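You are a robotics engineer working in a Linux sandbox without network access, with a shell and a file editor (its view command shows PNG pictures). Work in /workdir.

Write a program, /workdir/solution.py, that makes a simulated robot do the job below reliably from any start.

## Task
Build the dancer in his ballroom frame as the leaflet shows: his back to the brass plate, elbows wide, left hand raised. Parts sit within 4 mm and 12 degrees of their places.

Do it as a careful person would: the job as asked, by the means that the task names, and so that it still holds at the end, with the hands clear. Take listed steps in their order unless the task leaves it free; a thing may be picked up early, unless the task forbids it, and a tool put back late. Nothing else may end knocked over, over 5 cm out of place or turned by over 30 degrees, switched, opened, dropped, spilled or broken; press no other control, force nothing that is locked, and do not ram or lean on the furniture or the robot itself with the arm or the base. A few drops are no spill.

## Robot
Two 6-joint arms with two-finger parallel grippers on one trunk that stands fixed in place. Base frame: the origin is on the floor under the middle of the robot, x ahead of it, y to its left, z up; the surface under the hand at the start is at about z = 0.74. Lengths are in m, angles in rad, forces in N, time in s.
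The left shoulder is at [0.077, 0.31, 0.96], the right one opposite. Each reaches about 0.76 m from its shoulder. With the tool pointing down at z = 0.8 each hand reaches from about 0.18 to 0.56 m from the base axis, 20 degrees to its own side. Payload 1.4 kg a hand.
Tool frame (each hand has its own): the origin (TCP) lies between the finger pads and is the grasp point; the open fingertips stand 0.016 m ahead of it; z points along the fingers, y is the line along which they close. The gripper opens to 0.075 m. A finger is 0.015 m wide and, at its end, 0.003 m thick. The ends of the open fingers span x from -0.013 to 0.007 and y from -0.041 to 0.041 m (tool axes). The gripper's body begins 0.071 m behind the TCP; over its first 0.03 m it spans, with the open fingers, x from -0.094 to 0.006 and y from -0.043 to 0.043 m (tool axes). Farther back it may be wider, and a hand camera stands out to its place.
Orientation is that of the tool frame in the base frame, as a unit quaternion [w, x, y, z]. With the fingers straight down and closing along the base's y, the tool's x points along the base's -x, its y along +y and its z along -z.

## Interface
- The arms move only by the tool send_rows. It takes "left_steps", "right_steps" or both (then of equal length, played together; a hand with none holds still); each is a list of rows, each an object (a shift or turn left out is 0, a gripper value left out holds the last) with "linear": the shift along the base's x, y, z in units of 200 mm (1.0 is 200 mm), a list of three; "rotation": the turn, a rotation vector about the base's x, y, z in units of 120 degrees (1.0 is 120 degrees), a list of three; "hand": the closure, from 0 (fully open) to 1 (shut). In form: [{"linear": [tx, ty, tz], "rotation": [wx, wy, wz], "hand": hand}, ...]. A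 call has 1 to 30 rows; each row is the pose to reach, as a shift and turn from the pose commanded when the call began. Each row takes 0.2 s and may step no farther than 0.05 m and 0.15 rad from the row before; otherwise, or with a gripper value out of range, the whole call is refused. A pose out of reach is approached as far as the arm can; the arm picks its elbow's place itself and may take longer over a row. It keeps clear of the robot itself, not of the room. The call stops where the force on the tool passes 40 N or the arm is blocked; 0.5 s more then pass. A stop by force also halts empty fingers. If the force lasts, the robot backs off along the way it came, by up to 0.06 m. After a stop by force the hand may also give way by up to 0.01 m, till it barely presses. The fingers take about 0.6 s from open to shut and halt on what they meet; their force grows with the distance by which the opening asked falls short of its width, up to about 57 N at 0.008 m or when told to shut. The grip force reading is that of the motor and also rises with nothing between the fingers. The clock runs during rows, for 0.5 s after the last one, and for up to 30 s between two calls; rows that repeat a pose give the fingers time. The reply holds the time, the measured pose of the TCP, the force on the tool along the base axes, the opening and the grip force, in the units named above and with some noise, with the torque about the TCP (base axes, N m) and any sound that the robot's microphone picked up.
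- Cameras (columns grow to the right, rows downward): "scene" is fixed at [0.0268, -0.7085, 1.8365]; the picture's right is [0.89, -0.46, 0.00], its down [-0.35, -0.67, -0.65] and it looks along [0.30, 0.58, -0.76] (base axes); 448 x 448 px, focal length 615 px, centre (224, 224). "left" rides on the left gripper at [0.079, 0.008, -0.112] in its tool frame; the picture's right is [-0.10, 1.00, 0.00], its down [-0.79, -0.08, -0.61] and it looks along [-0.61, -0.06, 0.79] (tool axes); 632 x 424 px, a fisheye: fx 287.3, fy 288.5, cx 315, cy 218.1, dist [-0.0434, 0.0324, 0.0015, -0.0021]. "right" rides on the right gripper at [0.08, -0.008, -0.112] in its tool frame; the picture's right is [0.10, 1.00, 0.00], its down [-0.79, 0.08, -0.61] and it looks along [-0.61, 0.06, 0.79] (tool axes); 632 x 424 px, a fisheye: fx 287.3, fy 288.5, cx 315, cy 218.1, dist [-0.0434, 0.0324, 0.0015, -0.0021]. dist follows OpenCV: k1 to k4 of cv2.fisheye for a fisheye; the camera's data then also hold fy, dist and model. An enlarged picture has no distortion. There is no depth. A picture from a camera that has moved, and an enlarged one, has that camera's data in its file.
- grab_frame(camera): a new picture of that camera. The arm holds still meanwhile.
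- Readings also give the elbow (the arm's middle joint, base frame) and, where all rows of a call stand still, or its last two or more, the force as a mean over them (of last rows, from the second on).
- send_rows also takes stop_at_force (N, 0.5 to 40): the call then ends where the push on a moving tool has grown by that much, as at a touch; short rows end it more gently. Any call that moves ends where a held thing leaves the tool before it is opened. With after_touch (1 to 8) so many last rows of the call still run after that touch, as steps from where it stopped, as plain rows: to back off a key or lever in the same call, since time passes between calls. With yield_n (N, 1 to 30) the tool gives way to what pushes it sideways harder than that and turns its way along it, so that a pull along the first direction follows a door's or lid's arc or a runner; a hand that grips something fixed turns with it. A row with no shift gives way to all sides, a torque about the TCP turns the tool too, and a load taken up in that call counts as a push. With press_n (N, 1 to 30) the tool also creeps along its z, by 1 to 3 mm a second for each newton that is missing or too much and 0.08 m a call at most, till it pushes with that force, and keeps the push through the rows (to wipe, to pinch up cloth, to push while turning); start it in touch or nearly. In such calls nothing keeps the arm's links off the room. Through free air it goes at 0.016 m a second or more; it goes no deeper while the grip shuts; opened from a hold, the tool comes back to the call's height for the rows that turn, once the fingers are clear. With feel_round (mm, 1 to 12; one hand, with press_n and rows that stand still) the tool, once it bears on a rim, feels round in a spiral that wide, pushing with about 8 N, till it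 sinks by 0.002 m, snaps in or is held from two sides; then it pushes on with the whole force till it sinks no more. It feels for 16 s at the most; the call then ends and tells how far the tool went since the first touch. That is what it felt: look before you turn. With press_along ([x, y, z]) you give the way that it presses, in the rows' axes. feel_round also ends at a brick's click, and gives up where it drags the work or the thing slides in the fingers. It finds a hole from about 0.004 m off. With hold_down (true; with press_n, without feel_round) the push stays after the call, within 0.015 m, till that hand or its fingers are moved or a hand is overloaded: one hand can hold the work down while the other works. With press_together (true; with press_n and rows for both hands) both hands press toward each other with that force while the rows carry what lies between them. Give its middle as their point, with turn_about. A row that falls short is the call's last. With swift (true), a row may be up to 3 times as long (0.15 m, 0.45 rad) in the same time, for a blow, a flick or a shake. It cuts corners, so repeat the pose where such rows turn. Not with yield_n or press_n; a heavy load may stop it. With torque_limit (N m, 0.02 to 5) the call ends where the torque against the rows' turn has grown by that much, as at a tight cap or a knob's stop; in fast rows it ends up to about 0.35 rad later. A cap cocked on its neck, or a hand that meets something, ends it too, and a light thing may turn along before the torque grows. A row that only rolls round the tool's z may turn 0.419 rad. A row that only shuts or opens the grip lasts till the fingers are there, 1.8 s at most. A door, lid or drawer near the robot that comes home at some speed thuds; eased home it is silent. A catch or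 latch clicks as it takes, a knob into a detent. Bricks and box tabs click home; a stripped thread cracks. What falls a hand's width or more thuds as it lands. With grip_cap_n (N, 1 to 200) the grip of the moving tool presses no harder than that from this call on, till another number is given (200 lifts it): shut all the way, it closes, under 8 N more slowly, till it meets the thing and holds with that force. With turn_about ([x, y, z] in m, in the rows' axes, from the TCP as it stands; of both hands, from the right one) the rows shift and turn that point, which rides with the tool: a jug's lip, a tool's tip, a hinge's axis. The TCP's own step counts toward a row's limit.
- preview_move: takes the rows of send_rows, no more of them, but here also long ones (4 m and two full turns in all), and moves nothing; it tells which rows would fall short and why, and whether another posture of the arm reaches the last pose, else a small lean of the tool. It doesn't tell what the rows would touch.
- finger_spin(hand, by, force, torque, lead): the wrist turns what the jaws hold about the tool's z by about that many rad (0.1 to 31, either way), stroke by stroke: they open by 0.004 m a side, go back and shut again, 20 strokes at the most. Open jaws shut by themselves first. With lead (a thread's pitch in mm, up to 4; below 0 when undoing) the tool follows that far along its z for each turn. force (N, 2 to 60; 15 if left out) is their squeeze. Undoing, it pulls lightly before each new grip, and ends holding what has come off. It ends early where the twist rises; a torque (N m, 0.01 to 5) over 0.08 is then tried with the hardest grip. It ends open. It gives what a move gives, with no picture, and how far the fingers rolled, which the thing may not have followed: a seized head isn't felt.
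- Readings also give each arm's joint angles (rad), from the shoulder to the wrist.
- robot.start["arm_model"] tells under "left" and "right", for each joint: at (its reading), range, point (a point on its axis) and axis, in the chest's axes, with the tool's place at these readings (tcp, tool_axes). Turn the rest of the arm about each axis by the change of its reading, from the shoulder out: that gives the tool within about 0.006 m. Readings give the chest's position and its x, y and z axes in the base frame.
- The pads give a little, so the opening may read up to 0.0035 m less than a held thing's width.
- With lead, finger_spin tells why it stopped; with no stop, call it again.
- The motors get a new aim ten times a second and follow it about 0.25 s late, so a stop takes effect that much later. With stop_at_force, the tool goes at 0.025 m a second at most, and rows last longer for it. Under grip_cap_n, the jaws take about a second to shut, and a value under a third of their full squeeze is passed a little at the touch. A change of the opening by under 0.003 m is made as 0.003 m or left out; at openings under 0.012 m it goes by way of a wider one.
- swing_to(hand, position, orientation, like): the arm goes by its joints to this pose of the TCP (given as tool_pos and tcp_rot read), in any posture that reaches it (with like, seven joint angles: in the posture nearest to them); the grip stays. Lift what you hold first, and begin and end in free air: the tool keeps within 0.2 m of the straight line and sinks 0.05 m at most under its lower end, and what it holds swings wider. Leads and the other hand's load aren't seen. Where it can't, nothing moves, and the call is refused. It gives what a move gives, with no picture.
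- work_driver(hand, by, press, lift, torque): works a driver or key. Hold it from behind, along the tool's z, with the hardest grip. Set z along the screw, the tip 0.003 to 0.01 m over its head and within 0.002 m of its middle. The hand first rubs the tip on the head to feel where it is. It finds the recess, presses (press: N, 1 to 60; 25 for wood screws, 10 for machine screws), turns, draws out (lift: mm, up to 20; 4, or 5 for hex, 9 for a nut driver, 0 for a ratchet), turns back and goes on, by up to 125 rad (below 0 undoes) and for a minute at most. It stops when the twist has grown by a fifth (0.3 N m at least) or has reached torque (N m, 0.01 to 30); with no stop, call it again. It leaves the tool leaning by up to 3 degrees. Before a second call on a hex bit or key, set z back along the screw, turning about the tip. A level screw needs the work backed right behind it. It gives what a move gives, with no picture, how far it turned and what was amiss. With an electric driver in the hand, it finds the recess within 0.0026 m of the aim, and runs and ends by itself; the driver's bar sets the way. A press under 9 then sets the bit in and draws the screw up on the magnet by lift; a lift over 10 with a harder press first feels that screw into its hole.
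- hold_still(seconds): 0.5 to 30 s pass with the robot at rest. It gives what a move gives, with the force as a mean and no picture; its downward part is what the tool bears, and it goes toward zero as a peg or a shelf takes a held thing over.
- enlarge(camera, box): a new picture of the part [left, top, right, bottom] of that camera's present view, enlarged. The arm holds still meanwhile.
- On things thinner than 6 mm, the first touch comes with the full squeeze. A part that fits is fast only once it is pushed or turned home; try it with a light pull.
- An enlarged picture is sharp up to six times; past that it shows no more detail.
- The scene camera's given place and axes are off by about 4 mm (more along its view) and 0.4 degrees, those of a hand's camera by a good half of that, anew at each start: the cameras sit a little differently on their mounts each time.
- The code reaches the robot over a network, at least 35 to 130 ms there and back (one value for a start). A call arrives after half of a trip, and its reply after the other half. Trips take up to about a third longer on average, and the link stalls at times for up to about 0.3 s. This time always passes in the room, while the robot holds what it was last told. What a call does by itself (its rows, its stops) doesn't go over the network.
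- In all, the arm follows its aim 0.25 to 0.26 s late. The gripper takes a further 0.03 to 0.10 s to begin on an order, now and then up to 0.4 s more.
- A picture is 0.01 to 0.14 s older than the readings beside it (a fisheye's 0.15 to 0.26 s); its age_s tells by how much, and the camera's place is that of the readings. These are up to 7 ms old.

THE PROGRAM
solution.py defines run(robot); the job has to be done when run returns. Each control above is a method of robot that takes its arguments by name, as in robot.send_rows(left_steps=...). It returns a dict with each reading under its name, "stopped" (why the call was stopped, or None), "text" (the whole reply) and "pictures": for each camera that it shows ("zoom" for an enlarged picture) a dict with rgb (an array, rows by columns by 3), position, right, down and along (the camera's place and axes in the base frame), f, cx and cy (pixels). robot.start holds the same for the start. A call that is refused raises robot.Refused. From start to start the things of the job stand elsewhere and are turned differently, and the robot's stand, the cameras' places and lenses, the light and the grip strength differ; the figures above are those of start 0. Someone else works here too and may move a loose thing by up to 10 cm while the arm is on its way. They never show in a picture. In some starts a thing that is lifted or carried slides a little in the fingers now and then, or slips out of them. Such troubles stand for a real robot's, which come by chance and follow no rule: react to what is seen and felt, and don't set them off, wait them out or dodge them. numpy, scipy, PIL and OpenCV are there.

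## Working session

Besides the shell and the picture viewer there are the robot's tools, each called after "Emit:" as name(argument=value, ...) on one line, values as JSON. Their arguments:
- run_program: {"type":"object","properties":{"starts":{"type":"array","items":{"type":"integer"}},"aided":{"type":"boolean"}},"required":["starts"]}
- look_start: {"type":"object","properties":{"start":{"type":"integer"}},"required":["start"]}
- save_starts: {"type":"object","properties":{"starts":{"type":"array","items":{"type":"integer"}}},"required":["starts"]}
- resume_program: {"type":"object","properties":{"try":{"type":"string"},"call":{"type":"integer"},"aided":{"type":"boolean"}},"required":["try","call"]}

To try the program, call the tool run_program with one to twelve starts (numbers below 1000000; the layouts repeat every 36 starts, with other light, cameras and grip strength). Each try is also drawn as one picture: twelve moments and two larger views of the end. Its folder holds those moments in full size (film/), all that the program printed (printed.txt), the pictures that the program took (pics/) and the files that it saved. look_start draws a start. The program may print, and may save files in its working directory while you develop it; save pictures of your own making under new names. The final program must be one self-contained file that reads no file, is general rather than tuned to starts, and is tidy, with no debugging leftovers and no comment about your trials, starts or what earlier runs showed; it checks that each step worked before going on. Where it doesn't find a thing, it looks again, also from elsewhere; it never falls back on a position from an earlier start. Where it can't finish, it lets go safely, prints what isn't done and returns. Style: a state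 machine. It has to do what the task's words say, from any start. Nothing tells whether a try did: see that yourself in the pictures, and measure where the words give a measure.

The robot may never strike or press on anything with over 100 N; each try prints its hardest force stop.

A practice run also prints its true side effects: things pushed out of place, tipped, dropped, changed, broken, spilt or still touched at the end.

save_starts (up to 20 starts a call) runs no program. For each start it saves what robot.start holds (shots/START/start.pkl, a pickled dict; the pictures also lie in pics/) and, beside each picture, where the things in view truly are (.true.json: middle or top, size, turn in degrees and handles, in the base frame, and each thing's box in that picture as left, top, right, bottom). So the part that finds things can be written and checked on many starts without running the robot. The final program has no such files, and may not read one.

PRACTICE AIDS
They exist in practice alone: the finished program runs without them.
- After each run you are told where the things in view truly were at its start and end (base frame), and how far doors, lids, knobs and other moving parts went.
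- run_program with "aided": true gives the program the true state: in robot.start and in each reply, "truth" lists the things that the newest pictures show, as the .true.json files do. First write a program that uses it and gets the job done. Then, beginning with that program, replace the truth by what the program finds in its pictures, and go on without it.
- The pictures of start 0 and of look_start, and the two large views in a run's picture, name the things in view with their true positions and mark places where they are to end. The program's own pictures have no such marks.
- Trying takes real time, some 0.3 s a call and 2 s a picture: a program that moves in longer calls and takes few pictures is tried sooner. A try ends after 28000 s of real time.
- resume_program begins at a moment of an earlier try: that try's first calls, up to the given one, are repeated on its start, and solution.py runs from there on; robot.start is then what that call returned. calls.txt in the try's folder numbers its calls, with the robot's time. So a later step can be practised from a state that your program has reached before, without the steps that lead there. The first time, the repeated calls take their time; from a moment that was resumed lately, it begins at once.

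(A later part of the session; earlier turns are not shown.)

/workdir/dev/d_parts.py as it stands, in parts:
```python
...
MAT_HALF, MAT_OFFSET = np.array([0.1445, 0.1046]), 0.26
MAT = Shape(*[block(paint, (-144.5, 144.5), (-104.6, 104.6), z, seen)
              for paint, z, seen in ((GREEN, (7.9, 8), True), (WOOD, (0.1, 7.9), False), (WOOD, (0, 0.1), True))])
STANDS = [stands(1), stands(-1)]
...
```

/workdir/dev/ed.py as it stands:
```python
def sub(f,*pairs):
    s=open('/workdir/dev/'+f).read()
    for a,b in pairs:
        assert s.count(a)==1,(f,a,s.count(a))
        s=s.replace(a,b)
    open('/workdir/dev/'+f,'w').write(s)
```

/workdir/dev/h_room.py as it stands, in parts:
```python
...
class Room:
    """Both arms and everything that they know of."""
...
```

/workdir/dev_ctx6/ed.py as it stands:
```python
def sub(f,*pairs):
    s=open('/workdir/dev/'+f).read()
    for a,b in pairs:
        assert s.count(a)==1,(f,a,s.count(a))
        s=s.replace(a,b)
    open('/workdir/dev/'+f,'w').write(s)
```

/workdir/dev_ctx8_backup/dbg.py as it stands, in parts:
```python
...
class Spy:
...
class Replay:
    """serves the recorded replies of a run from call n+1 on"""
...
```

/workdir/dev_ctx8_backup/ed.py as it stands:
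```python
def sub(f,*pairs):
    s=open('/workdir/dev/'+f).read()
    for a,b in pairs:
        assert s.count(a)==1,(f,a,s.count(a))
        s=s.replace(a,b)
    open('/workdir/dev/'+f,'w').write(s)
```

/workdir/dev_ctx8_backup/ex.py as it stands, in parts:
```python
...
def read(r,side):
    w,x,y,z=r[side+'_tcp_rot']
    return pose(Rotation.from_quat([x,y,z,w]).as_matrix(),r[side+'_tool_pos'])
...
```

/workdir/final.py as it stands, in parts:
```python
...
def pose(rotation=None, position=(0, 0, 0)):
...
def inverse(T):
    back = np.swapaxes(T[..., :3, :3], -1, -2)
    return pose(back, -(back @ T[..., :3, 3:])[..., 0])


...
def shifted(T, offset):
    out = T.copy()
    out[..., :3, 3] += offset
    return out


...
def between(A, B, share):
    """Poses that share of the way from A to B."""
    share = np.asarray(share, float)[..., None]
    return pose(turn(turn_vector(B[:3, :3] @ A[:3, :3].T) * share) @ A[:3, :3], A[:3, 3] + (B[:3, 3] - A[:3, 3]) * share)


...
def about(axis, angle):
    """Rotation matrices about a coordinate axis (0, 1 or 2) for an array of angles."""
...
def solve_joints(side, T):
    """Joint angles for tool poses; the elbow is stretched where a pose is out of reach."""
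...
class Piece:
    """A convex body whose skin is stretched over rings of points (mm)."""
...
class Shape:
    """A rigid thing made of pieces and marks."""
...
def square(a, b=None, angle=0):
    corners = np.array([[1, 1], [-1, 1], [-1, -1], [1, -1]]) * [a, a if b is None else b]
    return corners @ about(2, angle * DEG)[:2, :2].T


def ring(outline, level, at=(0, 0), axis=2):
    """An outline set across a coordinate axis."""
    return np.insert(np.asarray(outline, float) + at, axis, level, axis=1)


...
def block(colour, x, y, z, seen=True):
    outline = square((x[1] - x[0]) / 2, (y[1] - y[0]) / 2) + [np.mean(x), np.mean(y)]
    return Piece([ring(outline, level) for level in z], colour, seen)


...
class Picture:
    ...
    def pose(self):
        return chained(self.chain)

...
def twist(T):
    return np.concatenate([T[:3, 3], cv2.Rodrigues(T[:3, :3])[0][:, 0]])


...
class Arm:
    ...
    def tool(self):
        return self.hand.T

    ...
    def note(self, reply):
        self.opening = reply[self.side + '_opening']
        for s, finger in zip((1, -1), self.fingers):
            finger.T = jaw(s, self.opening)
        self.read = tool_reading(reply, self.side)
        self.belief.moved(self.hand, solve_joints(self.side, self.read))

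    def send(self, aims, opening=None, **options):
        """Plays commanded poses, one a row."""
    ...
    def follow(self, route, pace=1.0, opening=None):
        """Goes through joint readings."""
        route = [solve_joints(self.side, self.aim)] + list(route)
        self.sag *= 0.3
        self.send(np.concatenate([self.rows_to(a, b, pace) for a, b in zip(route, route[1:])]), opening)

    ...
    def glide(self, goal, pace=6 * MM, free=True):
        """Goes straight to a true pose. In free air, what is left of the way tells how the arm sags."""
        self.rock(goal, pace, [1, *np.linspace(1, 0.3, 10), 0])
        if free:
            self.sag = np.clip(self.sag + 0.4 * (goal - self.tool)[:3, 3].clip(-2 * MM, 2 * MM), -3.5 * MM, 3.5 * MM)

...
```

View /workdir/pics/t.png

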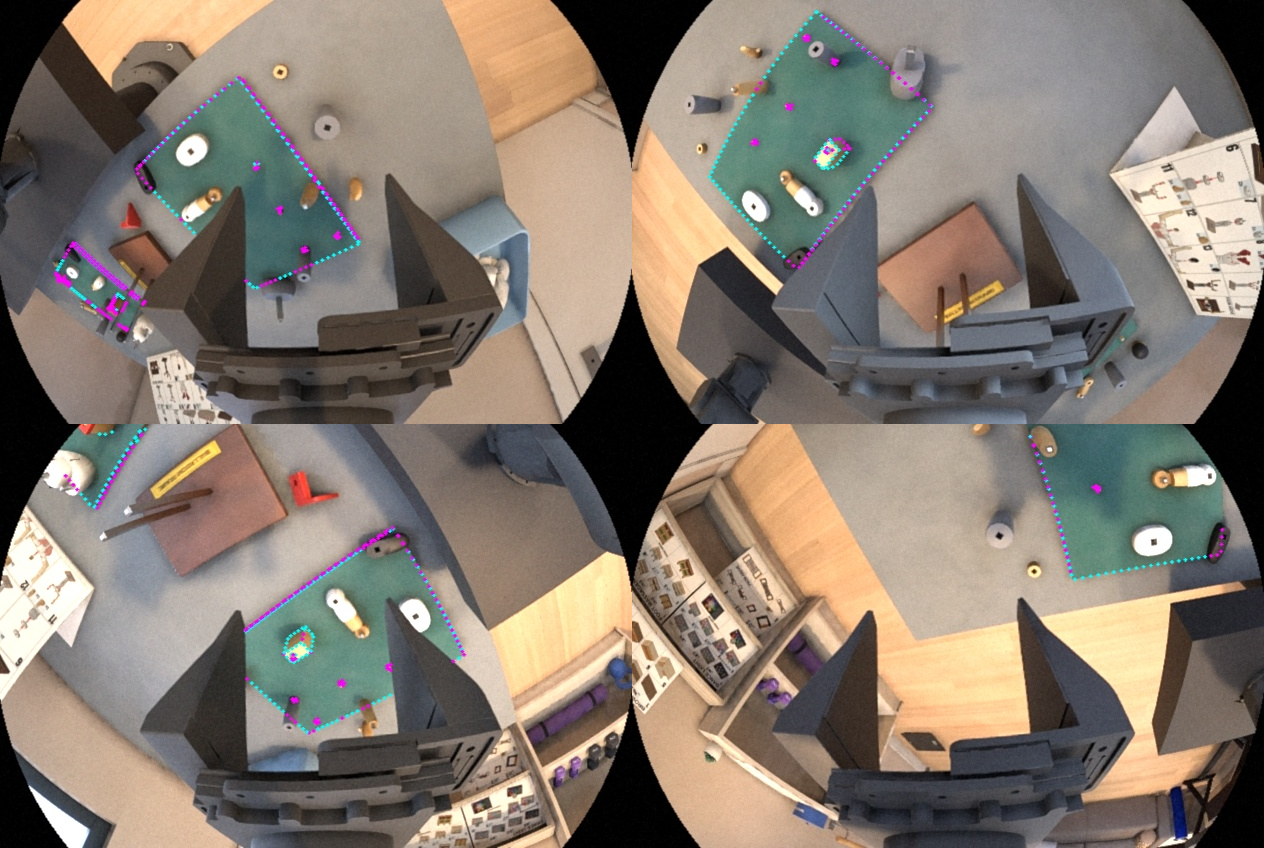

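```bash
cd /workdir/dev; python - <<'EOF' && (python t21.py 180 033_start6 033_start5 033_start0 033_start1 > /tmp/a.txt &  python t21.py 180 033_start2 033_start3 033_start4 033_start7 > /tmp/b.txt; wait) && cat /tmp/a.txt /tmp/b.txt
from ed import sub
sub('d_parts.py',("""MAT = Shape(*[block(paint, (-144.5, 144.5), (-104.6, 104.6), z, seen)
              for paint, z, seen in ((GREEN, (7.9, 8), True), (WOOD, (0.1, 7.9), False), (WOOD, (0, 0.1), True))])""",
"""MAT = Shape(Piece([ring(square(*MAT_HALF / MM - inset), z) for z, inset in ((0, 0), (7.9, 0), (8, 0.1))], GREEN))
MAT.colours[MAT.edges[:, 0, 2] == 0] = STEEL    # its sides aren't green"""))
EOF
```

```text
033_start6 2:85/58* 2:66/70* 6:71/69 13:70/62 19:78/71 25:78 32:85 37:82 42:81 48:76 52:83 56:81 61:91 64:81 67:89/67 70:91 75:98/73 83:85 90:73/70 97:80 104:80 109:85 114:80 118:81 123:50/74 127:75/66 131:89 134:85/80 137:65/67 140:78 145:82/75 151:82/76 155:66 171:92/69 175:59/56
033_start5 2:77/57 2:77/72 6:83/58 13:64/62 19:74/59 25:82 32:71 37:86/90 42:82/74 46:87 51:81 55:64/64 60:86 63:62/72 68:92 71:89 75:63/65 81:71 88:69/71 95:79 100:81 107:73 113:85/69 117:78 121:77/75 125:75/46 130:75 134:69 138:67/67 141:68/55 144:87 148:89 157:85 161:84/77 179:68
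033_start0 2:66/43 2:74/67* 6:73/45 13:63/54 19:68 25:78 32:69/58 38:70/79 44:72 48:80 53:46/65 57:81 61:75 64:67 68:63/56 72:63 78:81 83:69/67 90:78 96:84 101:64/86 105:83 111:73 116:63/81 119:78 124:75 127:67/83 130:73/63 133:71 136:64/73 140:68/53 148:73/95 155:73 161:45/87 168:66/57 175:56/68
033_start1 2:91/86 2:13/88 6:88/78 13:87 19:79 26:78 32:73/96 38:72/75 45:86 49:83 52:82 56:87/97 60:84 63:78 66:78 69:85/81 73:54/89 77:76 83:80/95 87:46/92 93:75 100:85/70 106:76 111:78/77 116:60/76 120:81/92 124:73/78 128:83 132:71/66 136:80 140:82/93 143:89/78 147:43/67 153:56/77 170:76/86 174:69/98
033_start2 2:80/60 2:11/70 6:86/63 13:72/62 19:77 26:86 33:82 39:72/77 45:86/62 49:78 53:74/73 57:96 61:86 64:83/55 68:83/64 71:93 74:88/74 78:57 84:68 91:69/57 99:71 105:69 111:60 116:69/69 121:62/71 125:69/67 129:85 134:79 138:69/50 141:62/75 145:71 149:61/53 154:65 158:46/66 173:79/70 177:75
033_start3 2:77/48* 2:47/69 6:77/41 12:69/45 19:78 26:78 32:70/49 37:81/48 41:86 46:61/49 52:93 56:76 60:80 64:82/24 68:76 71:72 74:80 78:66 84:78 91:52/80 99:85 105:84 111:87 116:63/86 120:57/77 124:72/75 128:45/64 133:73 137:86 140:58/80 143:57/83 146:62/82 150:84/35 154:60 170:55/62 174:64/63
033_start4 2:77/59 2:63/66 6:83/72 13:79 20:87 27:76 35:80 41:76 46:86/77 51:87 55:85/66 59:88 62:90 66:89/74 70:83/80 73:81 78:57/53 84:61 92:72/55 99:93 105:63/54 111:89 117:69 122:80 126:67 130:69/60 133:63 137:91/69 140:78 144:78/56 147:93/72 152:74/23 158:64 175:82 179:69
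033_start7 2:86/54* 2:11/78 6:81/63 12:68/61 19:83 26:79/88 32:74 39:92/89 44:71 50:89 54:86 58:97/76 62:87 65:80/88 69:82/66 73:74/66 77:69 82:66 88:60/73 95:78 102:64/73 107:81 112:85 116:86 120:69 125:75/69 129:83 133:61/64 137:66 141:75 145:74/71 148:79 152:57/84 156:60 174:63/72
```

```bash
cd /workdir/runs; for s in 0 1 2 4 7; do tail -1 033_start$s/log.txt; done; cat 033_start1/printed.txt | tail -5; cd ../dev; cat sm.py; python sm.py 033 5 | cut -c1-170 | tail -32
```

```text
[1870 t=3532 real=6746 cpu=416 mem=454] END
[1687 t=3125 real=6311 cpu=382 mem=426] END
[1604 t=2778 real=5695 cpu=344 mem=449] END
[1779 t=3204 real=6302 cpu=483 mem=430] END
[1681 t=3187 real=6605 cpu=398 mem=415] END
"""compact summary of runs: sm.py 029 [start]"""
import sys,glob,re
for d in sorted(glob.glob('/workdir/runs/%s_start%s'%(sys.argv[1],sys.argv[2] if len(sys.argv)>2 else '*'))):
    print('==',d.split('/')[-1]);cur=None;line='';feel=0;t0=0
    def flush():
        if cur: print(f'  {cur:17s}{line}')
    for l in open(d+'/log.txt'):
        m=re.match(r'\[(\d+) t=(\d+) real=(\d+) cpu=(\d+) mem=(\d+)\] (\w+) ?(.*)',l)
        if m:
            st=m[6];name=re.split(r' (left|right) (seat|table|air)',m[7])[0].strip()
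            if feel: line+=f'f{feel} ';feel=0
            if st=='END': line+=f' END real={m[3]} cpu={m[4]} mem={m[5]}'
            elif name!=cur and st not in('CHOOSE','SURVEY') : flush();cur=name;line=f'@{m[1]:>4}/{m[3]:>4}s '
            p=re.search(r' (left|right) (seat|table|air) c([\d.]+) w(\d+) rel(\d+)',m[7])
            if st=='APPROACH': line+=f'{p[1][0].upper()}{p[2][0]}{float(p[3]):.0f} '
            elif st=='CARRY': line+=f'>C{float(p[3]):.0f}r{p[5]} '
            elif st in('PUT_DOWN','OFFER','RECOVER','SEEK','TAMP','REVIEW','SET_ASIDE','FINISH'): line+=st.lower()+f'@{m[1]} '
        elif l.startswith('   feel'): feel+=1
        elif l.startswith('   pressed'): line+='p'
        elif l.startswith('   seated'):
            v=[float(x) for x in re.findall(r'-?\d+\.\d*',l)];line+=f' OK(dz{v[2]:.1f} z{v[8]:.1f} yaw{v[5]/17.45:.0f})'
        elif l.startswith('   !!'): line+='{'+l.strip()[3:70]+'} '
        elif l.startswith('  File'): pass
        elif not l.startswith('   '): line+='«'+l.strip().split(': ')[-1][:70]+'» '
    flush()
== 033_start5
  left shoe        @ 144/ 565s Ls5 «the plinth has moved» recover@148 Ls5 >C1r13 «the plinth has moved» recover@183 >C1r2 f1 pppppp OK(dz-0.5 z16.5 yaw0)
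  right shoe       @ 239/1002s Lt11 put_down@263 Ls7 >C2r24  OK(dz0.7 z17.7 yaw-1)
  left shin        @ 334/1378s Rs0 >C0r2  OK(dz0.2 z30.9 yaw0)
  right shin       @ 404/1718s Ls0 >C1r2  OK(dz0.1 z30.8 yaw0)
  left thigh       @ 472/1997s Ls0 >C0r2  OK(dz-0.2 z89.9 yaw0)
  right thigh      @ 530/2237s Ls0 >C0r2 p OK(dz0.0 z90.1 yaw0)
  pelvis           @ 595/2480s Ls0 >C0r2  OK(dz0.1 z149.6 yaw1)
  lower waist ring @ 649/2656s Ls2 >C0r2  OK(dz-0.2 z180.3 yaw-0)
  upper waist ring @ 707/2858s Ls4 >C0r2  OK(dz-0.2 z191.2 yaw-1)
  chest            @ 765/3044s La4 offer@787 Rs2 >C0r2  OK(dz-0.2 z201.6 yaw-0)
  left scapula     @ 857/3414s Ls2 >C1r15  OK(dz-0.1 z243.8 yaw-0)
  right scapula    @ 913/3603s Lt7 put_down@935 Rs2 >C1r15 f2  OK(dz-0.2 z243.3 yaw0)
  left upper arm   @1008/3901s Ls3 «the part is not where it was» recover@1020 seek@1022 Rs2 >C0r2 f1  OK(dz0.1 z251.2 yaw-0)
  right upper arm  @1123/4213s Ls2 >C1r2  OK(dz0.0 z252.4 yaw0)
  raised forearm   @1176/4393s Ls0 >C0r2  OK(dz-0.2 z259.4 yaw1)
  level forearm    @1237/4609s La5 offer@1260 Rs2 >C0r2  OK(dz0.4 z260.1 yaw-0)
  raised hand      @1319/4860s Ls1 >C0r2  OK(dz0.3 z308.7 yaw0)
  level hand       @1373/5017s Ls5 >C1r2 «the part or its peg is not where it should be» recover@1410 «the part is not to be seen in the fingers» recover@1421 {1425 heard
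```

```bash
cd /workdir/runs; grep -n "TAMP" 033_start6/log.txt | head; awk '/ALIGN right shoe/{f=1} f{print; n++} n>62{exit}' 033_start6/log.txt | cut -c1-190
```

```text
116:[213 t=312 real=770 cpu=93 mem=430] TAMP left shoe 
```

```bash
cd /workdir/runs; sed -n 92,165p 033_start6/log.txt | cut -c1-190
```

```text
   glided [  0.4   0.6 150.8   3.    2.3   0.1]
   peg 2 shoe:0.73 plinth:0.57 finger:0.51 finger:0.65 off [  0.5   0.7 150.5   3.1   2.   -0.2] hold [ 0.5  0.1 -1.4 -3.2 -2.3  1.5]
[185 t=251 real=680 cpu=89 mem=429] THREAD left shoe 
   tap [-0.2  0.2 -6.7  1.4  3.6  4.2]
   peg 2 shoe:0.76 plinth:0.54 finger:0.55 finger:0.66 off [ -0.2  -0.1 139.3  15.7   4.6   3.9] hold [ 0.5  0.2 -2.1 -2.7 12.6  2.4]
[189 t=257 real=692 cpu=89 mem=429] LOWER left shoe 
   light 20.2 9.7
   lowered [  0.   -0.3 120.4   1.5   2.8   2.3]
   lowered [ -0.1  -0.2 102.2   2.2  -0.4  -0. ]
   lowered [ 0.3  0.2 83.6  1.6  2.8  2.4]
   lowered [ 0.4 -0.  65.7  2.1 -0.1  2.9]
   lowered [ 0.5  0.  47.4  1.7  2.7  2.4]
   lowered [ 1.   0.  29.9  1.2 -2.   0.4]
   lowered [ 1.4  0.8 13.   1.4 -4.   6.4]
   examine 1 shoe 0.77/63 0.78/70 0.78/69 0.78/65 0.73/74 0.72/75 7 best 0.72 moved [ -0.3   2.3   7.3 227.3 -22.  -38.8]
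   before letting go [  0.6   2.6  18.1 240.2 -22.2 -37.3]
[202 t=296 real=743 cpu=89 mem=429] VERIFY left shoe 
   examine 1 shoe 0.55/38 0.75/81 0.77/84 0.76/84 4 best 0.75 moved [  1.    1.2   8.2  59.4 -65.4  20.2]
   verify True [  1.1   1.2   8.9  51.  -61.1  20.8]
[204 t=297 real=746 cpu=90 mem=429] VERIFY left shoe 
   anchor left 0.47 0.57 [-19.6   2.7]
   anchor right 0.31 0.32 [7.8 6. ]
   examine 2 shoe 0.18/-11 0.19/-9 0.18/-11 0.80/54 0.81/54 0.80/56 54 best 0.80 moved [ -0.2   0.3  11.  -22.4   8.5  -2.2]
   verify True [ -0.5   1.   10.9 -20.1   6.9  -2.8]
[213 t=312 real=770 cpu=93 mem=430] TAMP left shoe 
   anchor left 0.38 0.49 [-20.3   5.3]
left shoe: the plinth has moved
[217 t=321 real=781 cpu=96 mem=430] RECOVER left shoe 
[218 t=325 real=784 cpu=96 mem=430] VERIFY left shoe 
   anchor left 0.50 0.52 [-2.3 -6.6]
   anchor right 0.57 0.63 [-18.6 -10.6]
   examine 2 shoe 0.09/-30 0.10/-26 0.32/2 0.35/7 0.39/14 0.46/27 54 best 0.46 moved [ -4.9  -2.2  15.4 -54.8  16.  -24.3]
   verify True [ -5.   -3.3  16.2 -58.1  25.4 -36.3]
left shoe: the part does not sit on its seat
[226 t=336 real=811 cpu=100 mem=430] RECOVER left shoe 
[228 t=350 real=823 cpu=101 mem=430] CHOOSE left shoe 
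[228 t=350 real=830 cpu=107 mem=430] APPROACH left shoe left seat c3.1 w21 rel13
   anchor left 0.50 0.61 [15.7 -0. ]
   examine 2 shoe 0.17/-30 0.74/57 0.46/29 0.44/1 0.55/35 5 best 0.74 moved [   3.8    1.8   -1.3 -104.2  -50.3   34.2]
[238 t=372 real=862 cpu=109 mem=430] TAKE left shoe 
   width 21.0 19.7 miss [-0.7  0.1 -0.4  0.1 -4.3  3. ]
left shoe: the left arm stopped short: None
[245 t=390 real=891 cpu=109 mem=430] RECOVER left shoe 
   anchor right 0.42 0.41 [ 4.7 -5.2]
[251 t=404 real=921 cpu=111 mem=430] SET_ASIDE left shoe 
[251 t=404 real=926 cpu=114 mem=430] PUT_DOWN left shoe left table c0.0 w21 rel3
left shoe: the left arm stopped short: None
[252 t=412 real=938 cpu=114 mem=430] RECOVER left shoe 
   anchor right 0.47 0.52 [0. 0.]
[257 t=422 real=959 cpu=115 mem=430] GAUGE left shoe 
   examine 2 shoe 0.56/17 0.57/15 0.68/25 0.68/18 0.56/17 5 best 0.68 moved [   -0.1    26.4    -2.     79.3   454.5 -3071.8]
[259 t=422 real=963 cpu=116 mem=430] DECIDE left shoe 
[259 t=422 real=969 cpu=122 mem=430] OFFER left shoe left air c14.5 w21 rel0
left shoe: the left arm stopped short: None
[261 t=437 real=989 cpu=122 mem=430] RECOVER left shoe 
   anchor right 0.59 0.61 [ 4.  -5.8]
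[266 t=446 real=1003 cpu=123 mem=430] SET_ASIDE left shoe 
[266 t=446 real=1004 cpu=124 mem=430] PUT_DOWN left shoe left table c0.0 w21 rel3
   !! 269 send_rows stopped in row 30 (left hand): the arm was blocked (hand on something outside); the commanded pose is now the measured one []
left shoe: the left arm stopped short: stopped in row 30 (left hand): the arm was blocked (hand on something outside); the commanded pose is now the measured one
[269 t=464 real=1027 cpu=125 mem=430] RECOVER left shoe 
   anchor right 0.56 0.57 [-4.3 -5.5]
[273 t=470 real=1042 cpu=126 mem=430] SET_ASIDE left shoe 
[273 t=470 real=1042 cpu=127 mem=430] PUT_DOWN left shoe left table c0.0 w21 rel3
left shoe: the left arm stopped short: None
[275 t=480 real=1063 cpu=127 mem=430] RECOVER left shoe 
   anchor right 0.54 0.55 [ 1.9 -6.7]
[279 t=487 real=1079 cpu=129 mem=430] GAUGE left shoe 
   examine 2 shoe 0.47/22 0.51/21 0.45/19 0.45/17 0.54/23 0.50/20 41 best 0.57 moved [  -2.4   -2.3    5.1 -102.3  161.3  -50.7]
[281 t=487 real=1085 cpu=130 mem=430] DECIDE left shoe 
[281 t=487 real=1090 cpu=134 mem=430] CARRY left shoe left seat c5.5 w21 rel24
   !! 283 send_rows stopped in row 9 (left hand): the held thing left the tool; the commanded pose is now the measured one []
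left shoe: the left arm stopped short: stopped in row 9 (left hand): the held thing left the tool; the commanded pose is now the measured one
[283 t=501 real=1112 cpu=135 mem=430] RECOVER left shoe 
```

```bash
cd /workdir/runs; python - <<'EOF'
import re,glob,numpy as np
rows=[]
for d in sorted(glob.glob('033_start*')):
    L=open(d+'/log.txt').read().split('\n')
    for i,l in enumerate(L):
        if l.startswith('   width'):
            v=[float(x) for x in re.findall(r'-?\d+\.\d*',l)]
            nxt=[x for x in L[i+1:i+12] if not x.startswith('   ')][:3]
            ex=[x for x in L[i+1:i+30] if x.startswith('   examine')][:1]
            if np.linalg.norm(v[2:5])>2.3 or 'missed' in nxt[0] or abs(v[0]-v[1]-1.3)>2.2: print(d[-6:],L[i-1].split(']')[0][:6],L[i-1].split('TAKE')[-1][:18],l[3:70],'|',nxt[0].split(']')[-1][:40],'|',ex[0].split('best')[-1] if ex else '')
            rows.append(v)
print(len(rows))
EOF
grep -h "meet the robot" -B3 033_start[013]/log.txt | grep -v "^   [aeh]" | cut -c1-170
```

```text
start0 [416 t  right shoe  width 21.0 19.4 miss [-0.1  0.9 -2.3  2.9  1.4  0.7] |  GAUGE right shoe  |  0.87 moved [ -0.3   0.1  -0.1  10.3  31.7 -11.2]
start0 [558 t  right shin  width 20.7 19.3 miss [ 2.7 -0.3 -0.2  1.1  3.9  2.1] |  GAUGE right shin  |  0.75 moved [ 0.4  0.2 -0.9 -3.5  2.7 -4.4]
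start0 [812 t  lower waist ring  width 33.1 32.0 miss [-1.2  0.6 -2.6 -0.2  0.6 -3.7] |  GAUGE lower waist ring  |  0.81 moved [-0.4  0.  -0.   0.5  0.2 -5. ]
start0    !!     !! 886 send_row width 49.1 0.0 miss [  4.2  -2.7 -14.3  54.7   0.2   8.9] | upper waist ring: the fingers missed the |  0.86 moved [ 0.1  0.5  0.3 -7.4 -2.2  4.4]
start0 [904 t  upper waist ring  width 48.7 0.0 miss [  1.   -4.4 -11.8  38.4   0.6   8.4] | upper waist ring: the fingers missed the |  0.19 moved [ -7.7   2.1  -2.8 -70.9  64.7 -23.5]
start0    !!     !! 994 send_row width 49.0 0.0 miss [  0.2  -7.8 -16.3  38.6   0.7   6. ] | upper waist ring: the fingers missed the |  0.83 moved [ 0.4  0.9  0.1  6.9 -4.7 -4. ]
start0 [1529   raised forearm  width 18.5 17.3 miss [ 4.2  0.3  3.5 -5.8 14.7 19.6] |  GAUGE raised forearm  |  0.62 moved [ -1.1  -0.9   0.1  18.5  17.7 -12.8]
start0 [1632   level forearm  width 17.1 15.5 miss [ 0.7 -0.5  2.9 -9.4  9.6 22.4] |  GAUGE level forearm  |  0.71 moved [ -0.2  -0.4  -0.3   7.7 -12.4  16.3]
start0 [1703   raised hand  width 12.1 12.2 miss [ 2.6  0.8  5.  -7.8 14.3 22.7] |  GAUGE raised hand  |  0.74 moved [ -0.5  -1.    0.3 -23.2  46.2 -12. ]
start0 [1814   level hand  width 9.9 10.6 miss [ 2.4 -0.5  4.2 -9.2  8.6 21.4] |  GAUGE level hand  |  0.75 moved [-0.2  0.1 -0.4  8.7 -0.2 14.1]
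start1 [618 t  lower waist ring  width 33.1 0.0 miss [ 0.3  1.1  0.1  0.4 -2.9  4.4] | lower waist ring: the fingers missed the |  0.88 moved [ -0.   -0.6   2.6 -12.   -2.2  18.8]
start1 [833 t  chest  width 6.0 5.0 miss [ 2.2 -0.   1.1  2.1 -5.6 -3.4] |  GAUGE chest  |  0.83 moved [  0.2  -0.9   0.2 -11.   -2.9   2.2]
start1 [949 t  left scapula  width 35.8 35.3 miss [-2.2  0.7 -1.  -2.7 -3.   0.2] |  GAUGE left scapula  |  0.68 moved [  1.    0.1  -0.2 -15.    5.5   5.5]
start1 [1043   right scapula  width 35.8 35.4 miss [ 2.5  1.3 -1.  -1.4 -7.9  4.1] |  GAUGE right scapula  |  0.79 moved [-0.2  0.2  0.2 17.4  0.2 -5.6]
start1 [1412   level hand  width 9.7 10.6 miss [ -0.9  -2.5   0.3   3.  -12.4   0.7] |  GAUGE level hand  |  0.73 moved [   0.5   -2.    -0.3 -135.8   37.1   93.6]
start1 [1477   level hand  width 9.1 8.1 miss [ 2.5 -0.7  0.5  3.2  2.  -3.9] |  GAUGE level hand  |  0.74 moved [  0.4  -0.4  -0.5 -41.7  -0.4   9.9]
start1 [1595   head  width 36.4 32.8 miss [ 1.7 -0.5 -0.6 -2.8 -3.6 -0.4] |  GAUGE head  |  0.75 moved [  0.1   0.1   0.2 -14.1   4.6   4. ]
start2 [399 t  right shin  width 20.6 19.4 miss [2.5 1.  0.5 3.5 0.  6.2] |  GAUGE right shin  |  0.78 moved [ 0.3 -0.4  0.1 -4.3 12.1  5.3]
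start2 [989 t  left upper arm  width 25.3 20.1 miss [ 1.1  0.2 -0.3  0.7  4.4  0.5] |  GAUGE left upper arm  |  0.74 moved [  2.9  -0.3   1.1  30.4 -56.7 168.4]
start2 [1154   level forearm  width 17.1 15.6 miss [ 0.3 -0.1 -2.3  0.2  3.1 -1.6] |  GAUGE level forearm  |  0.76 moved [ -1.2   0.    0.5 -66.  -30.3   1.6]
start2 [1296   level hand  width 9.6 8.4 miss [ 1.4  3.   0.9 -4.4  2.5  8.9] |  GAUGE level hand  |  0.70 moved [ -0.    0.5   0.5   9.6  -2.6 -16.3]
start3 [790 t  left scapula  width 34.7 7.6 miss [ -0.5   5.2  -2.6 -17.2   6.9  10.5] | left scapula: the fingers missed the par |  0.03 moved [  -3.3   -9.6    0.9   79.7 -111.1   24.5]
start3 [1349   right upper arm  width 31.1 20.2 miss [ 0.3  1.8 -0.2 -4.5  8.   7. ] | right upper arm: the fingers missed the  |  0.36 moved [   3.5   -1.7    5.    16.1   39.2 -280.2]
start3 [1617   raised hand  width 16.9 12.6 miss [ 1.2  0.7 -0.  -2.1 12.4 10.2] |  GAUGE raised hand  |  0.78 moved [   0.7   -1.2    0.6  -27.3   -5.6 -278.8]
start4 [160 t  left shoe  width 16.8 0.0 miss [-2.9  0.9 -1.7  0.9 -0.7 -0.1] | left shoe: the fingers missed the part |  0.29 moved [  -8.7   10.5   -1.1   76.5  -10.5 -551.2]
start4 [291 t  right shoe  width 48.8 0.0 miss [-4.3 -1.1 -2.8  6.  -2.8 -0.5] | right shoe: the fingers missed the part |  0.44 moved [ -10.9   -5.1   -1.5 -111.8 -226.8 -495.7]
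start4 [516 t  right shin  width 20.1 18.0 miss [-2.3 -0.4 -0.8 -2.6  0.  -2.1] |  GAUGE right shin  |  0.84 moved [ 1.  -0.4 -0.2  6.2 -8.6 -3.5]
start4 [1048   left scapula  width 35.8 35.1 miss [-1.7  1.2 -1.1  4.1 -2.4 -2.9] |  GAUGE left scapula  |  0.84 moved [ -0.2  -0.   -0.2  -9.6 -11.5   2.3]
start4 [1682   head  width 36.5 32.7 miss [-0.6 -1.3  0.9  0.4  3.7 -2.9] |  GAUGE head  |  0.78 moved [ -0.4  -0.   -0.3  -9.8   1.3 -10.2]
start4 [1716   head  width 36.5 32.7 miss [-0.3 -0.1 -0.4  3.4  1.1  2. ] |  GAUGE head  |  0.71 moved [ -0.6  -0.8   0.3 -52.   -2.2   4.7]
start5 [541 t  right thigh  width 26.7 25.3 miss [ 2.3 -0.4 -0.5  1.2  2.6 -0.1] |  GAUGE right thigh  |  0.86 moved [-0.7 -0.3 -0.1 -5.3 11.1  8.1]
start5 [1250   level forearm  width 19.4 17.6 miss [-2.3  0.2 -1.4 -2.9  4.   0.2] |  GAUGE level forearm  |  0.76 moved [  0.2   0.2  -0.6 -10.6 -14.  -26.5]
start7 [1628   head  width 30.9 28.3 miss [-2.   0.3 -1.2 -0.6  3.   7. ] |  GAUGE head  |  0.73 moved [-0.1  0.8  0.5  1.4  1.4  5.1]
186
[858 t=1438 real=2973 cpu=244 mem=454] CHOOSE lower waist ring 
[858 t=1438 real=2975 cpu=246 mem=454] APPROACH upper waist ring left seat c3.6 w49 rel9
   !! 866 send_rows None ["left hand out of reach, approached as far as the arm can: row 5 (row 5: the arm would meet the robot's body; short by 0.013 m and 0.035 rad)"]
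   !! 867 send_rows None ["left hand out of reach, approached as far as the arm can: row 2 (row 2: the arm would meet the robot's body; short by 0.011 m and 0.035 rad)"]
   !! 868 send_rows None ["left hand out of reach, approached as far as the arm can: row 2 (row 2: the arm would meet the robot's body; short by 0.018 m and 0.052 rad)"]
   !! 869 send_rows None ["left hand out of reach, approached as far as the arm can: row 3 (row 3: the arm would meet the robot's body; short by 0.018 m and 0.052 rad)"]
[874 t=1471 real=3014 cpu=249 mem=454] TAKE upper waist ring 
   !! 875 send_rows None ["left hand out of reach, approached as far as the arm can: row 3 (row 3: the arm would meet the robot's body; short by 0.004 m and 0.017 rad)"]
   !! 876 send_rows None ["left hand out of reach, approached as far as the arm can: row 2 (row 2: the arm would meet the robot's body; short by 0.016 m and 0.035 rad)"]
   !! 877 send_rows None ["left hand out of reach, approached as far as the arm can: row 2 (row 2: the arm would meet the robot's body; short by 0.011 m and 0.035 rad)"]
   !! 878 send_rows None ["left hand out of reach, approached as far as the arm can: row 2 (row 2: the arm would meet the robot's body; short by 0.016 m and 0.035 rad)"]
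   !! 882 send_rows None ["left hand out of reach, approached as far as the arm can: row 2 (row 2: the arm would meet the robot's body; short by 0.014 m and 0.035 rad)"]
   !! 883 send_rows None ["left hand out of reach, approached as far as the arm can: row 1 (row 1: the arm would meet the robot's body; short by 0.011 m and 0.017 rad)"]
   !! 884 send_rows None ["left hand out of reach, approached as far as the arm can: row 1 (row 1: the arm would meet the robot's body; short by 0.011 m and 0.017 rad)"]
   !! 885 send_rows None ["left hand out of reach, approached as far as the arm can: row 2 (row 2: the arm would meet the robot's body; short by 0.013 m and 0.035 rad)"]
   !! 886 send_rows None ["left hand out of reach, approached as far as the arm can: row 2 (row 2: the arm would meet the robot's body; short by 0.006 m and 0.017 rad)"]
--
[982 t=1690 real=3280 cpu=270 mem=454] TAKE upper waist ring 
   !! 994 send_rows None ["left hand out of reach, approached as far as the arm can: row 8 (row 8: the arm would meet the robot's body; short by 0.017 m and 0.035 rad)"]
--
[630 t=1162 real=2443 cpu=190 mem=426] APPROACH lower waist ring right seat c4.3 w34 rel13
[641 t=1184 real=2477 cpu=191 mem=426] TAKE lower waist ring 
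   !! 642 send_rows None ["right hand out of reach, approached as far as the arm can: row 2 (row 2: the arm would meet the robot's body; short by 0.004 m and 0.017 rad)"]
   !! 643 send_rows None ["right hand out of reach, approached as far as the arm can: row 1 (row 1: the arm would meet the robot's body; short by 0.01 m and 0.017 rad)"]
   !! 644 send_rows None ["right hand out of reach, approached as far as the arm can: row 1 (row 1: the arm would meet the robot's body; short by 0.015 m and 0.035 rad)"]
   !! 645 send_rows None ["right hand out of reach, approached as far as the arm can: row 1 (row 1: the arm would meet the robot's body; short by 0.015 m and 0.035 rad)"]
   !! 649 send_rows None ["right hand out of reach, approached as far as the arm can: row 1 (row 1: the arm would meet the robot's body; short by 0.015 m and 0.035 rad)"]
   !! 650 send_rows None ["right hand out of reach, approached as far as the arm can: row 1 (row 1: the arm would meet the robot's body; short by 0.015 m and 0.035 rad)"]
   !! 651 send_rows None ["right hand out of reach, approached as far as the arm can: row 1 (row 1: the arm would meet the robot's body; short by 0.017 m and 0.035 rad)"]
   !! 652 send_rows None ["right hand out of reach, approached as far as the arm can: row 1 (row 1: the arm would meet the robot's body; short by 0.016 m and 0.035 rad)"]
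   !! 653 send_rows None ["right hand out of reach, approached as far as the arm can: row 1 (row 1: the arm would meet the robot's body; short by 0.019 m and 0.052 rad)"]
--
[764 t=1388 real=2991 cpu=226 mem=432] TAKE left scapula 
   !! 765 send_rows None ["left hand out of reach, approached as far as the arm can: row 3 (row 3: the arm would meet the robot's body; short by 0.004 m and 0.017 rad)"]
   !! 766 send_rows None ["left hand out of reach, approached as far as the arm can: row 1 (row 1: the arm would meet the robot's body; short by 0.005 m and 0.017 rad)"]
   !! 767 send_rows None ["left hand out of reach, approached as far as the arm can: row 1 (row 1: the arm would meet the robot's body; short by 0.006 m and 0.017 rad)"]
   !! 768 send_rows None ["left hand out of reach, approached as far as the arm can: row 1 (row 1: the arm would meet the robot's body; short by 0.006 m and 0.017 rad)"]
   !! 772 send_rows None ["left hand out of reach, approached as far as the arm can: row 1 (row 1: the arm would meet the robot's body; short by 0.006 m and 0.017 rad)"]
   !! 773 send_rows None ["left hand out of reach, approached as far as the arm can: row 1 (row 1: the arm would meet the robot's body; short by 0.006 m and 0.017 rad)"]
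   !! 774 send_rows None ["left hand out of reach, approached as far as the arm can: row 1 (row 1: the arm would meet the robot's body; short by 0.007 m and 0.017 rad)"]
   !! 775 send_rows None ["left hand out of reach, approached as far as the arm can: row 1 (row 1: the arm would meet the robot's body; short by 0.006 m and 0.017 rad)"]
   !! 776 send_rows None ["left hand out of reach, approached as far as the arm can: row 2 (row 2: the arm would meet the robot's body; short by 0.006 m and 0.017 rad)"]
```

```bash
cd /workdir/dev; python - <<'EOF'
import dbg
rp=dbg.Replay('033_start0')
for n in (866,1076,1077,1078):
    name,r=rp.replies[n];print(n,name,list(r.keys()) if n==866 else '');print(r['text'][:900 if n in(866,1077) else 300]);print()
EOF
grep -n "1077\|stopped short" -A3 -B6 ../runs/033_start0/log.txt | cut -c1-170 | sed -n 1,40p
```

```text
866 send_rows ['stopped', 'text', 'clock', 'left_tool_pos', 'left_tcp_rot', 'left_ft_force', 'left_ft_torque', 'left_opening', 'left_gripper_force', 'left_joint angles', 'left_elbow', 'left hand out of reach, approached as far as the arm can', 'right_tool_pos', 'right_tcp_rot', 'right_ft_force', 'right_ft_torque', 'right_opening', 'right_gripper_force', 'right_joint angles', 'right_elbow', "left joints allow a turn about the tool's z of", 'chest position', 'chest axes', 'pictures']
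clock: 1462.7
left_tool_pos: [0.2702, -0.1651, 0.8199]
left_tcp_rot: [0.104, 0.894, 0.435, 0.038]
left_ft_force: [-2.0, 9.6, 0.3]
left_ft_torque: [-0.08, -0.01, -0.08]
left_opening: 0.0567
left_gripper_force: 0.0
left_joint angles: [1.251, 0.974, 0.0, 1.049, 0.923, 1.672, -0.993]
left_elbow: [0.135, 0.0739, 1.108]
left hand out of reach, approached as far as the arm can: row 5 (row 5: the arm would meet the robot's body; short by 0.013 m and 0.035 rad)
right_tool_pos: [0.2388, -0.4515, 1.0905]
right_tcp_rot: [0.284, 0.327, 0.895, -0.104]
right_ft_force: [1.5, 0.6, -1.2]
right_ft_torque: [-0.04, -0.03, -0.07]
right_opening: 0.0328
right_gripper_force: 0.0
right_joint angles: [-0.703, -0.445, 0.0, 1.787, 1.183, 1.571, -0.002]
right_elbow: [-0.0111, -0.2399, 1.198]
left joints allow a turn about the tool's z of: [0.0, -3.142]
chest position: [-0.0, 0.0, 0.9602]
chest axes: [[1.0, 0.0, 0.0],

1076 send_rows 
clock: 1886.0
left_tool_pos: [0.2916, 0.2835, 1.028]
left_tcp_rot: [0.308, -0.442, 0.657, -0.528]
left_ft_force: [0.1, 0.6, -0.2]
left_ft_torque: [0.05, 0.05, 0.04]
left_opening: 0.0632
left_gripper_force: 0.0
left_joint angles: [-0.726, -0.806, 0.0, 2.751, 0.223, 0.468, 1.087]
left_elbow: [-0.068, 

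1077 send_rows 
clock: 1891.0
left_tool_pos: [0.4317, -0.0068, 0.9248]
left_tcp_rot: [0.541, 0.28, 0.78, 0.144]
left_ft_force: [0.9, 0.5, 2.9]
left_ft_torque: [-0.01, 0.13, -0.02]
left_opening: 0.0632
left_gripper_force: 0.1
left_joint angles: [0.949, 0.403, 0.0, 2.014, -0.29, 2.354, -0.192]
left_elbow: [0.1321, 0.2001, 1.203]
right_tool_pos: [0.5356, -0.0581, 0.8093]
right_tcp_rot: [0.262, -0.63, 0.673, 0.286]
right_ft_force: [1.1, 0.6, -0.9]
right_ft_torque: [-0.05, 0.05, 0.01]
right_opening: 0.0547
right_gripper_force: 0.0
right_joint angles: [0.311, 0.998, 0.0, 1.114, 0.738, 0.819, -1.08]
right_elbow: [0.2899, -0.226, 1.103]
left joints allow a turn about the tool's z of: [1.745, -2.269]
chest position: [-0.0, 0.0, 0.9602]
chest axes: [[1.0, 0.0, 0.0], [0.0, 1.0, 0.0], [0.0, 0.0, 1.0]]

1078 send_rows 
clock: 1895.6
left_tool_pos: [0.2351, 0.453, 1.0819]
left_tcp_rot: [0.272, -0.314, 0.903, 0.11]
left_ft_force: [0.4, -0.9, -1.6]
left_ft_torque: [0.09, 0.01, 0.03]
left_opening: 0.0632
left_gripper_force: 0.1
left_joint angles: [-0.705, -0.449, 0.0, 1.819, 1.173, 1.58, -0.038]
left_elbow: [-0.0121, 

463-   examine 2 waist ring 0.73/68 0.63/48 0.34/12 0.34/16 4 best 0.73 moved [ 0.  -0.3 -0.7 17.8 20.7 -1.1]
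464-   verify True [-0.2 -0.3 -0.3 12.6 10.6 -1. ]
465-   seated [-0.3 -0.1 -0.3 10.3  7.8  1.1] on plinth [   0.4   -7.9  190.1   -7.2   12.5 3131. ]
466-[1069 t=1866 real=3538 cpu=280 mem=454] CHOOSE upper waist ring 
467-[1069 t=1866 real=3540 cpu=282 mem=454] APPROACH chest right seat c0.3 w41 rel2
468-   anchor right 0.64 0.63 [0. 0.]
469:chest: the left arm stopped short: None
470:[1077 t=1891 real=3561 cpu=283 mem=454] RECOVER chest 
471-[1080 t=1904 real=3572 cpu=284 mem=454] CHOOSE chest 
472-[1080 t=1904 real=3573 cpu=284 mem=454] APPROACH chest right seat c0.3 w41 rel2
473-   anchor left 0.54 0.54 [ 6.6 -2.4]
```

```bash
cd /workdir; cp solution.py dev/stub_full.py; cat solution.py; cat > solution.py <<'EOF'
import os,sys
os.environ['OMP_NUM_THREADS']=os.environ['OPENBLAS_NUM_THREADS']='1'
sys.path.insert(0,'/workdir/dev')
from l_job import *
import dbg
np.set_printoptions(precision=1,suppress=True,linewidth=200)
def run(robot):
    robot=dbg.Spy(robot)
    R=Room(robot);a=R.arms[0]
    def still(tag):
        goal=a.tool.copy();a.sag[:]=0
        a.glide(goal,free=False);print(tag,'aim-read',twist(inverse(a.read)@a.aim)*1000,'moved',twist(inverse(goal)@a.tool)*1000,robot.clock)
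    def resync():
        r=robot.last;before=a.read
        try:
            reply=robot.swing_to(hand='left',position=r['left_tool_pos'],orientation=r['left_tcp_rot'],like=r['left_joint angles'])
        except robot.Refused as e: print('refused',e);return
        a.note(reply);a.aim=before
        print('swung',twist(inverse(before)@a.read)*1000,robot.clock,reply['text'][-400:])
    still('start')
    resync();still('after swing')
    down=pose(about(1,np.pi),(0.33,0.3,0.88))
    a.follow([solve_joints('left',down)]);still('low')
    for k in range(2):
        try: a.send(between(a.aim,shifted(down,np.array([-0.17,0,-0.03])),np.linspace(0.1,1,10)))
        except Setback as e: print(e)
        print([k for k in robot.last if 'reach' in k], 'aim-read',twist(inverse(a.read)@a.aim)*1000)
        if k: resync()
        try: a.follow([solve_joints('left',down)]);still('back')
        except Setback as e: print(e)
        resync();still('after swing');still('again')
    a.follow([solve_joints('left',pose(about(1,np.pi),(0.4,0.3,0.95)))])
EOF
```

```text
import os
os.environ['OMP_NUM_THREADS']=os.environ['OPENBLAS_NUM_THREADS']='1'
import sys;sys.path.insert(0,'/workdir/dev')
import drive
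def run(robot):
    drive.drive(robot,cap=6600)
```

Emit:
run_program(starts=[0])

```text
start 0: the program ran to its end; ended at 43 s after 19 calls; force stops 0; side effects: none; picture: runs/034_start0/film.png
truly, at the start (base frame, m): figure plinth middle [0.384, 0.175, 0.822], turned -106.0 degrees; toy shoe middle [0.278, 0.451, 0.753], turned -116.0 degrees; toy shoe middle [0.339, 0.007, 0.755], turned -5.0 degrees; pelvis block middle [0.54, 0.38, 0.785], turned -90.0 degrees; chest block middle [0.54, -0.025, 0.795], turned -90.0 degrees; waist ring middle [0.368, 0.556, 0.751], turned 71.0 degrees; waist ring middle [0.277, -0.161, 0.751], turned -46.0 degrees; left scapula middle [0.44, 0.348, 0.754], turned -11.0 degrees; right scapula middle [0.457, -0.018, 0.775], turned -90.0 degrees; upper arm middle [0.388, 0.392, 0.757], turned 90.0 degrees; upper arm middle [0.388, -0.027, 0.757], turned -90.0 degrees; raised forearm middle [0.459, 0.464, 0.777], turned -169.0 degrees; level forearm middle [0.352, -0.214, 0.749], turned -6.0 degrees; raised hand middle [0.459, 0.541, 0.766], turned 88.0 degrees; level hand middle [0.422, -0.187, 0.758], turned 45.0 degrees; neck ring middle [0.377, 0.463, 0.753], turned -58.0 degrees
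truly, at the end (base frame, m): figure plinth middle [0.384, 0.175, 0.822], turned -106.0 degrees; toy shoe middle [0.278, 0.451, 0.753], turned -116.0 degrees; toy shoe middle [0.339, 0.007, 0.755], turned -5.0 degrees; pelvis block middle [0.54, 0.38, 0.785], turned -90.0 degrees; chest block middle [0.54, -0.025, 0.795], turned -90.0 degrees; waist ring middle [0.368, 0.556, 0.751], turned 71.0 degrees; waist ring middle [0.277, -0.161, 0.751], turned -46.0 degrees; left scapula middle [0.44, 0.348, 0.754], turned -11.0 degrees; right scapula middle [0.457, -0.018, 0.775], turned -90.0 degrees; upper arm middle [0.388, 0.392, 0.757], turned 90.0 degrees; upper arm middle [0.388, -0.027, 0.757], turned -90.0 degrees; raised forearm middle [0.459, 0.464, 0.777], turned -169.0 degrees; level forearm middle [0.352, -0.214, 0.749], turned -6.0 degrees; raised hand middle [0.459, 0.541, 0.766], turned 88.0 degrees; level hand middle [0.422, -0.187, 0.758], turned 45.0 degrees; neck ring middle [0.377, 0.463, 0.753], turned -58.0 degrees
d [ 0.9  0.1  0.5  2.   6.  -4. ] 12.4
   !! 6 send_rows None ["left hand out of reach, approached as far as the arm can: row 7 (row 7: the arm would meet the robot's body; short by 0.015 m and 0.0 rad)"]
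the left arm stopped short: None
['left hand out of reach, approached as far as the arm can'] aim-read [0. 0. 0. 0. 0. 0.]
back aim-read [-1.8 -1.1 -1.8  4.  -0.  -2. ] moved [ 1.8  1.1  1.8 -4.   0.   2. ] 19.2
swung [-0.4  0.3  0.   2.   0.  -2. ] 20.0 
right_tool_pos: [0.2891, -0.167, 1.017]
right_tcp_rot: [0.001, 0.0, 1.0, 0.004]
right_ft_force: [0.1, 0.2, -0.7]
right_ft_torque: [-0.01, 0.02, 0.02]
right_opening: 0.0751
right_gripper_force: 0.0
right_joint angles: [0.45, 0.126, 0.0, 1.545, 1.468, 1.564, 0.45]
right_elbow: [0.108, -0.2771, 1.222]
chest position: [-0.0, 0.0, 0.9602]
chest axes: [[1.0, 0.0, 0.0], [0.0, 1.0, 0.0], [0.0, 0.0, 1.0]]
after swing aim-read [-0.3 -0.7 -0.5  2.  -2.   4. ] moved [ 0.3  0.7  0.5 -2.   2.  -4. ] 23.3
again aim-read [-1.  -0.2 -0.5  2.  -2.  -4. ] moved [ 1.   0.2  0.5 -2.   2.   4. ] 26.5
   !! 12 send_rows None ["left hand out of reach, approached as far as the arm can: row 7 (row 7: the arm would meet the robot's body; short by 0.017 m and 0.0 rad)"]
the left arm stopped short: None
['left hand out of reach, approached as far as the arm can'] aim-read [0. 0. 0. 0. 0. 0.]
swung [ 0.3 -0.1  0.  -0.   4.   0. ] 29.3 ]
right_tool_pos: [0.2891, -0.167, 1.017]
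right_tcp_rot: [0.001, 0.0, 1.0, 0.004]
right_ft_force: [0.7, -0.2, -0.3]
right_ft_torque: [0.0, 0.01, 0.02]
right_opening: 0.0751
right_gripper_force: 0.0
right_joint angles: [0.45, 0.126, 0.0, 1.545, 1.468, 1.564, 0.45]
right_elbow: [0.108, -0.2771, 1.222]
chest position: [-0.0, 0.0, 0.9602]
chest axes: [[1.0, 0.0, 0.0], [0.0, 1.0, 0.0], [0.0, 0.0, 1.0]]
back aim-read [-0.9  0.2 -1.4  0.  -6.   4. ] moved [ 0.9 -0.2  1.4 -0.   6.  -4. ] 34.0
swung [ 0.2  0.2  0.2 -0.   2.   0. ] 34.9 ]
right_tool_pos: [0.2891, -0.167, 1.017]
right_tcp_rot: [0.001, 0.0, 1.0, 0.004]
right_ft_force: [-0.1, -1.3, 0.0]
right_ft_torque: [0.0, 0.03, 0.02]
right_opening: 0.0751
right_gripper_force: 0.2
right_joint angles: [0.45, 0.126, 0.0, 1.545, 1.468, 1.564, 0.45]
right_elbow: [0.108, -0.2771, 1.222]
chest position: [-0.0, 0.0, 0.9602]
chest axes: [[1.0, 0.0, 0.0], [0.0, 1.0, 0.0], [0.0, 0.0, 1.0]]
after swing aim-read [ 0.2 -0.3  0.  -0.  -2.   2. ] moved [-0.2  0.3 -0.  -0.   2.  -2. ] 38.0
again aim-read [-0.7  0.1 -0.1  0.  -2.  -0. ] moved [ 0.7 -0.1  0.1 -0.   2.   0. ] 41.4
```

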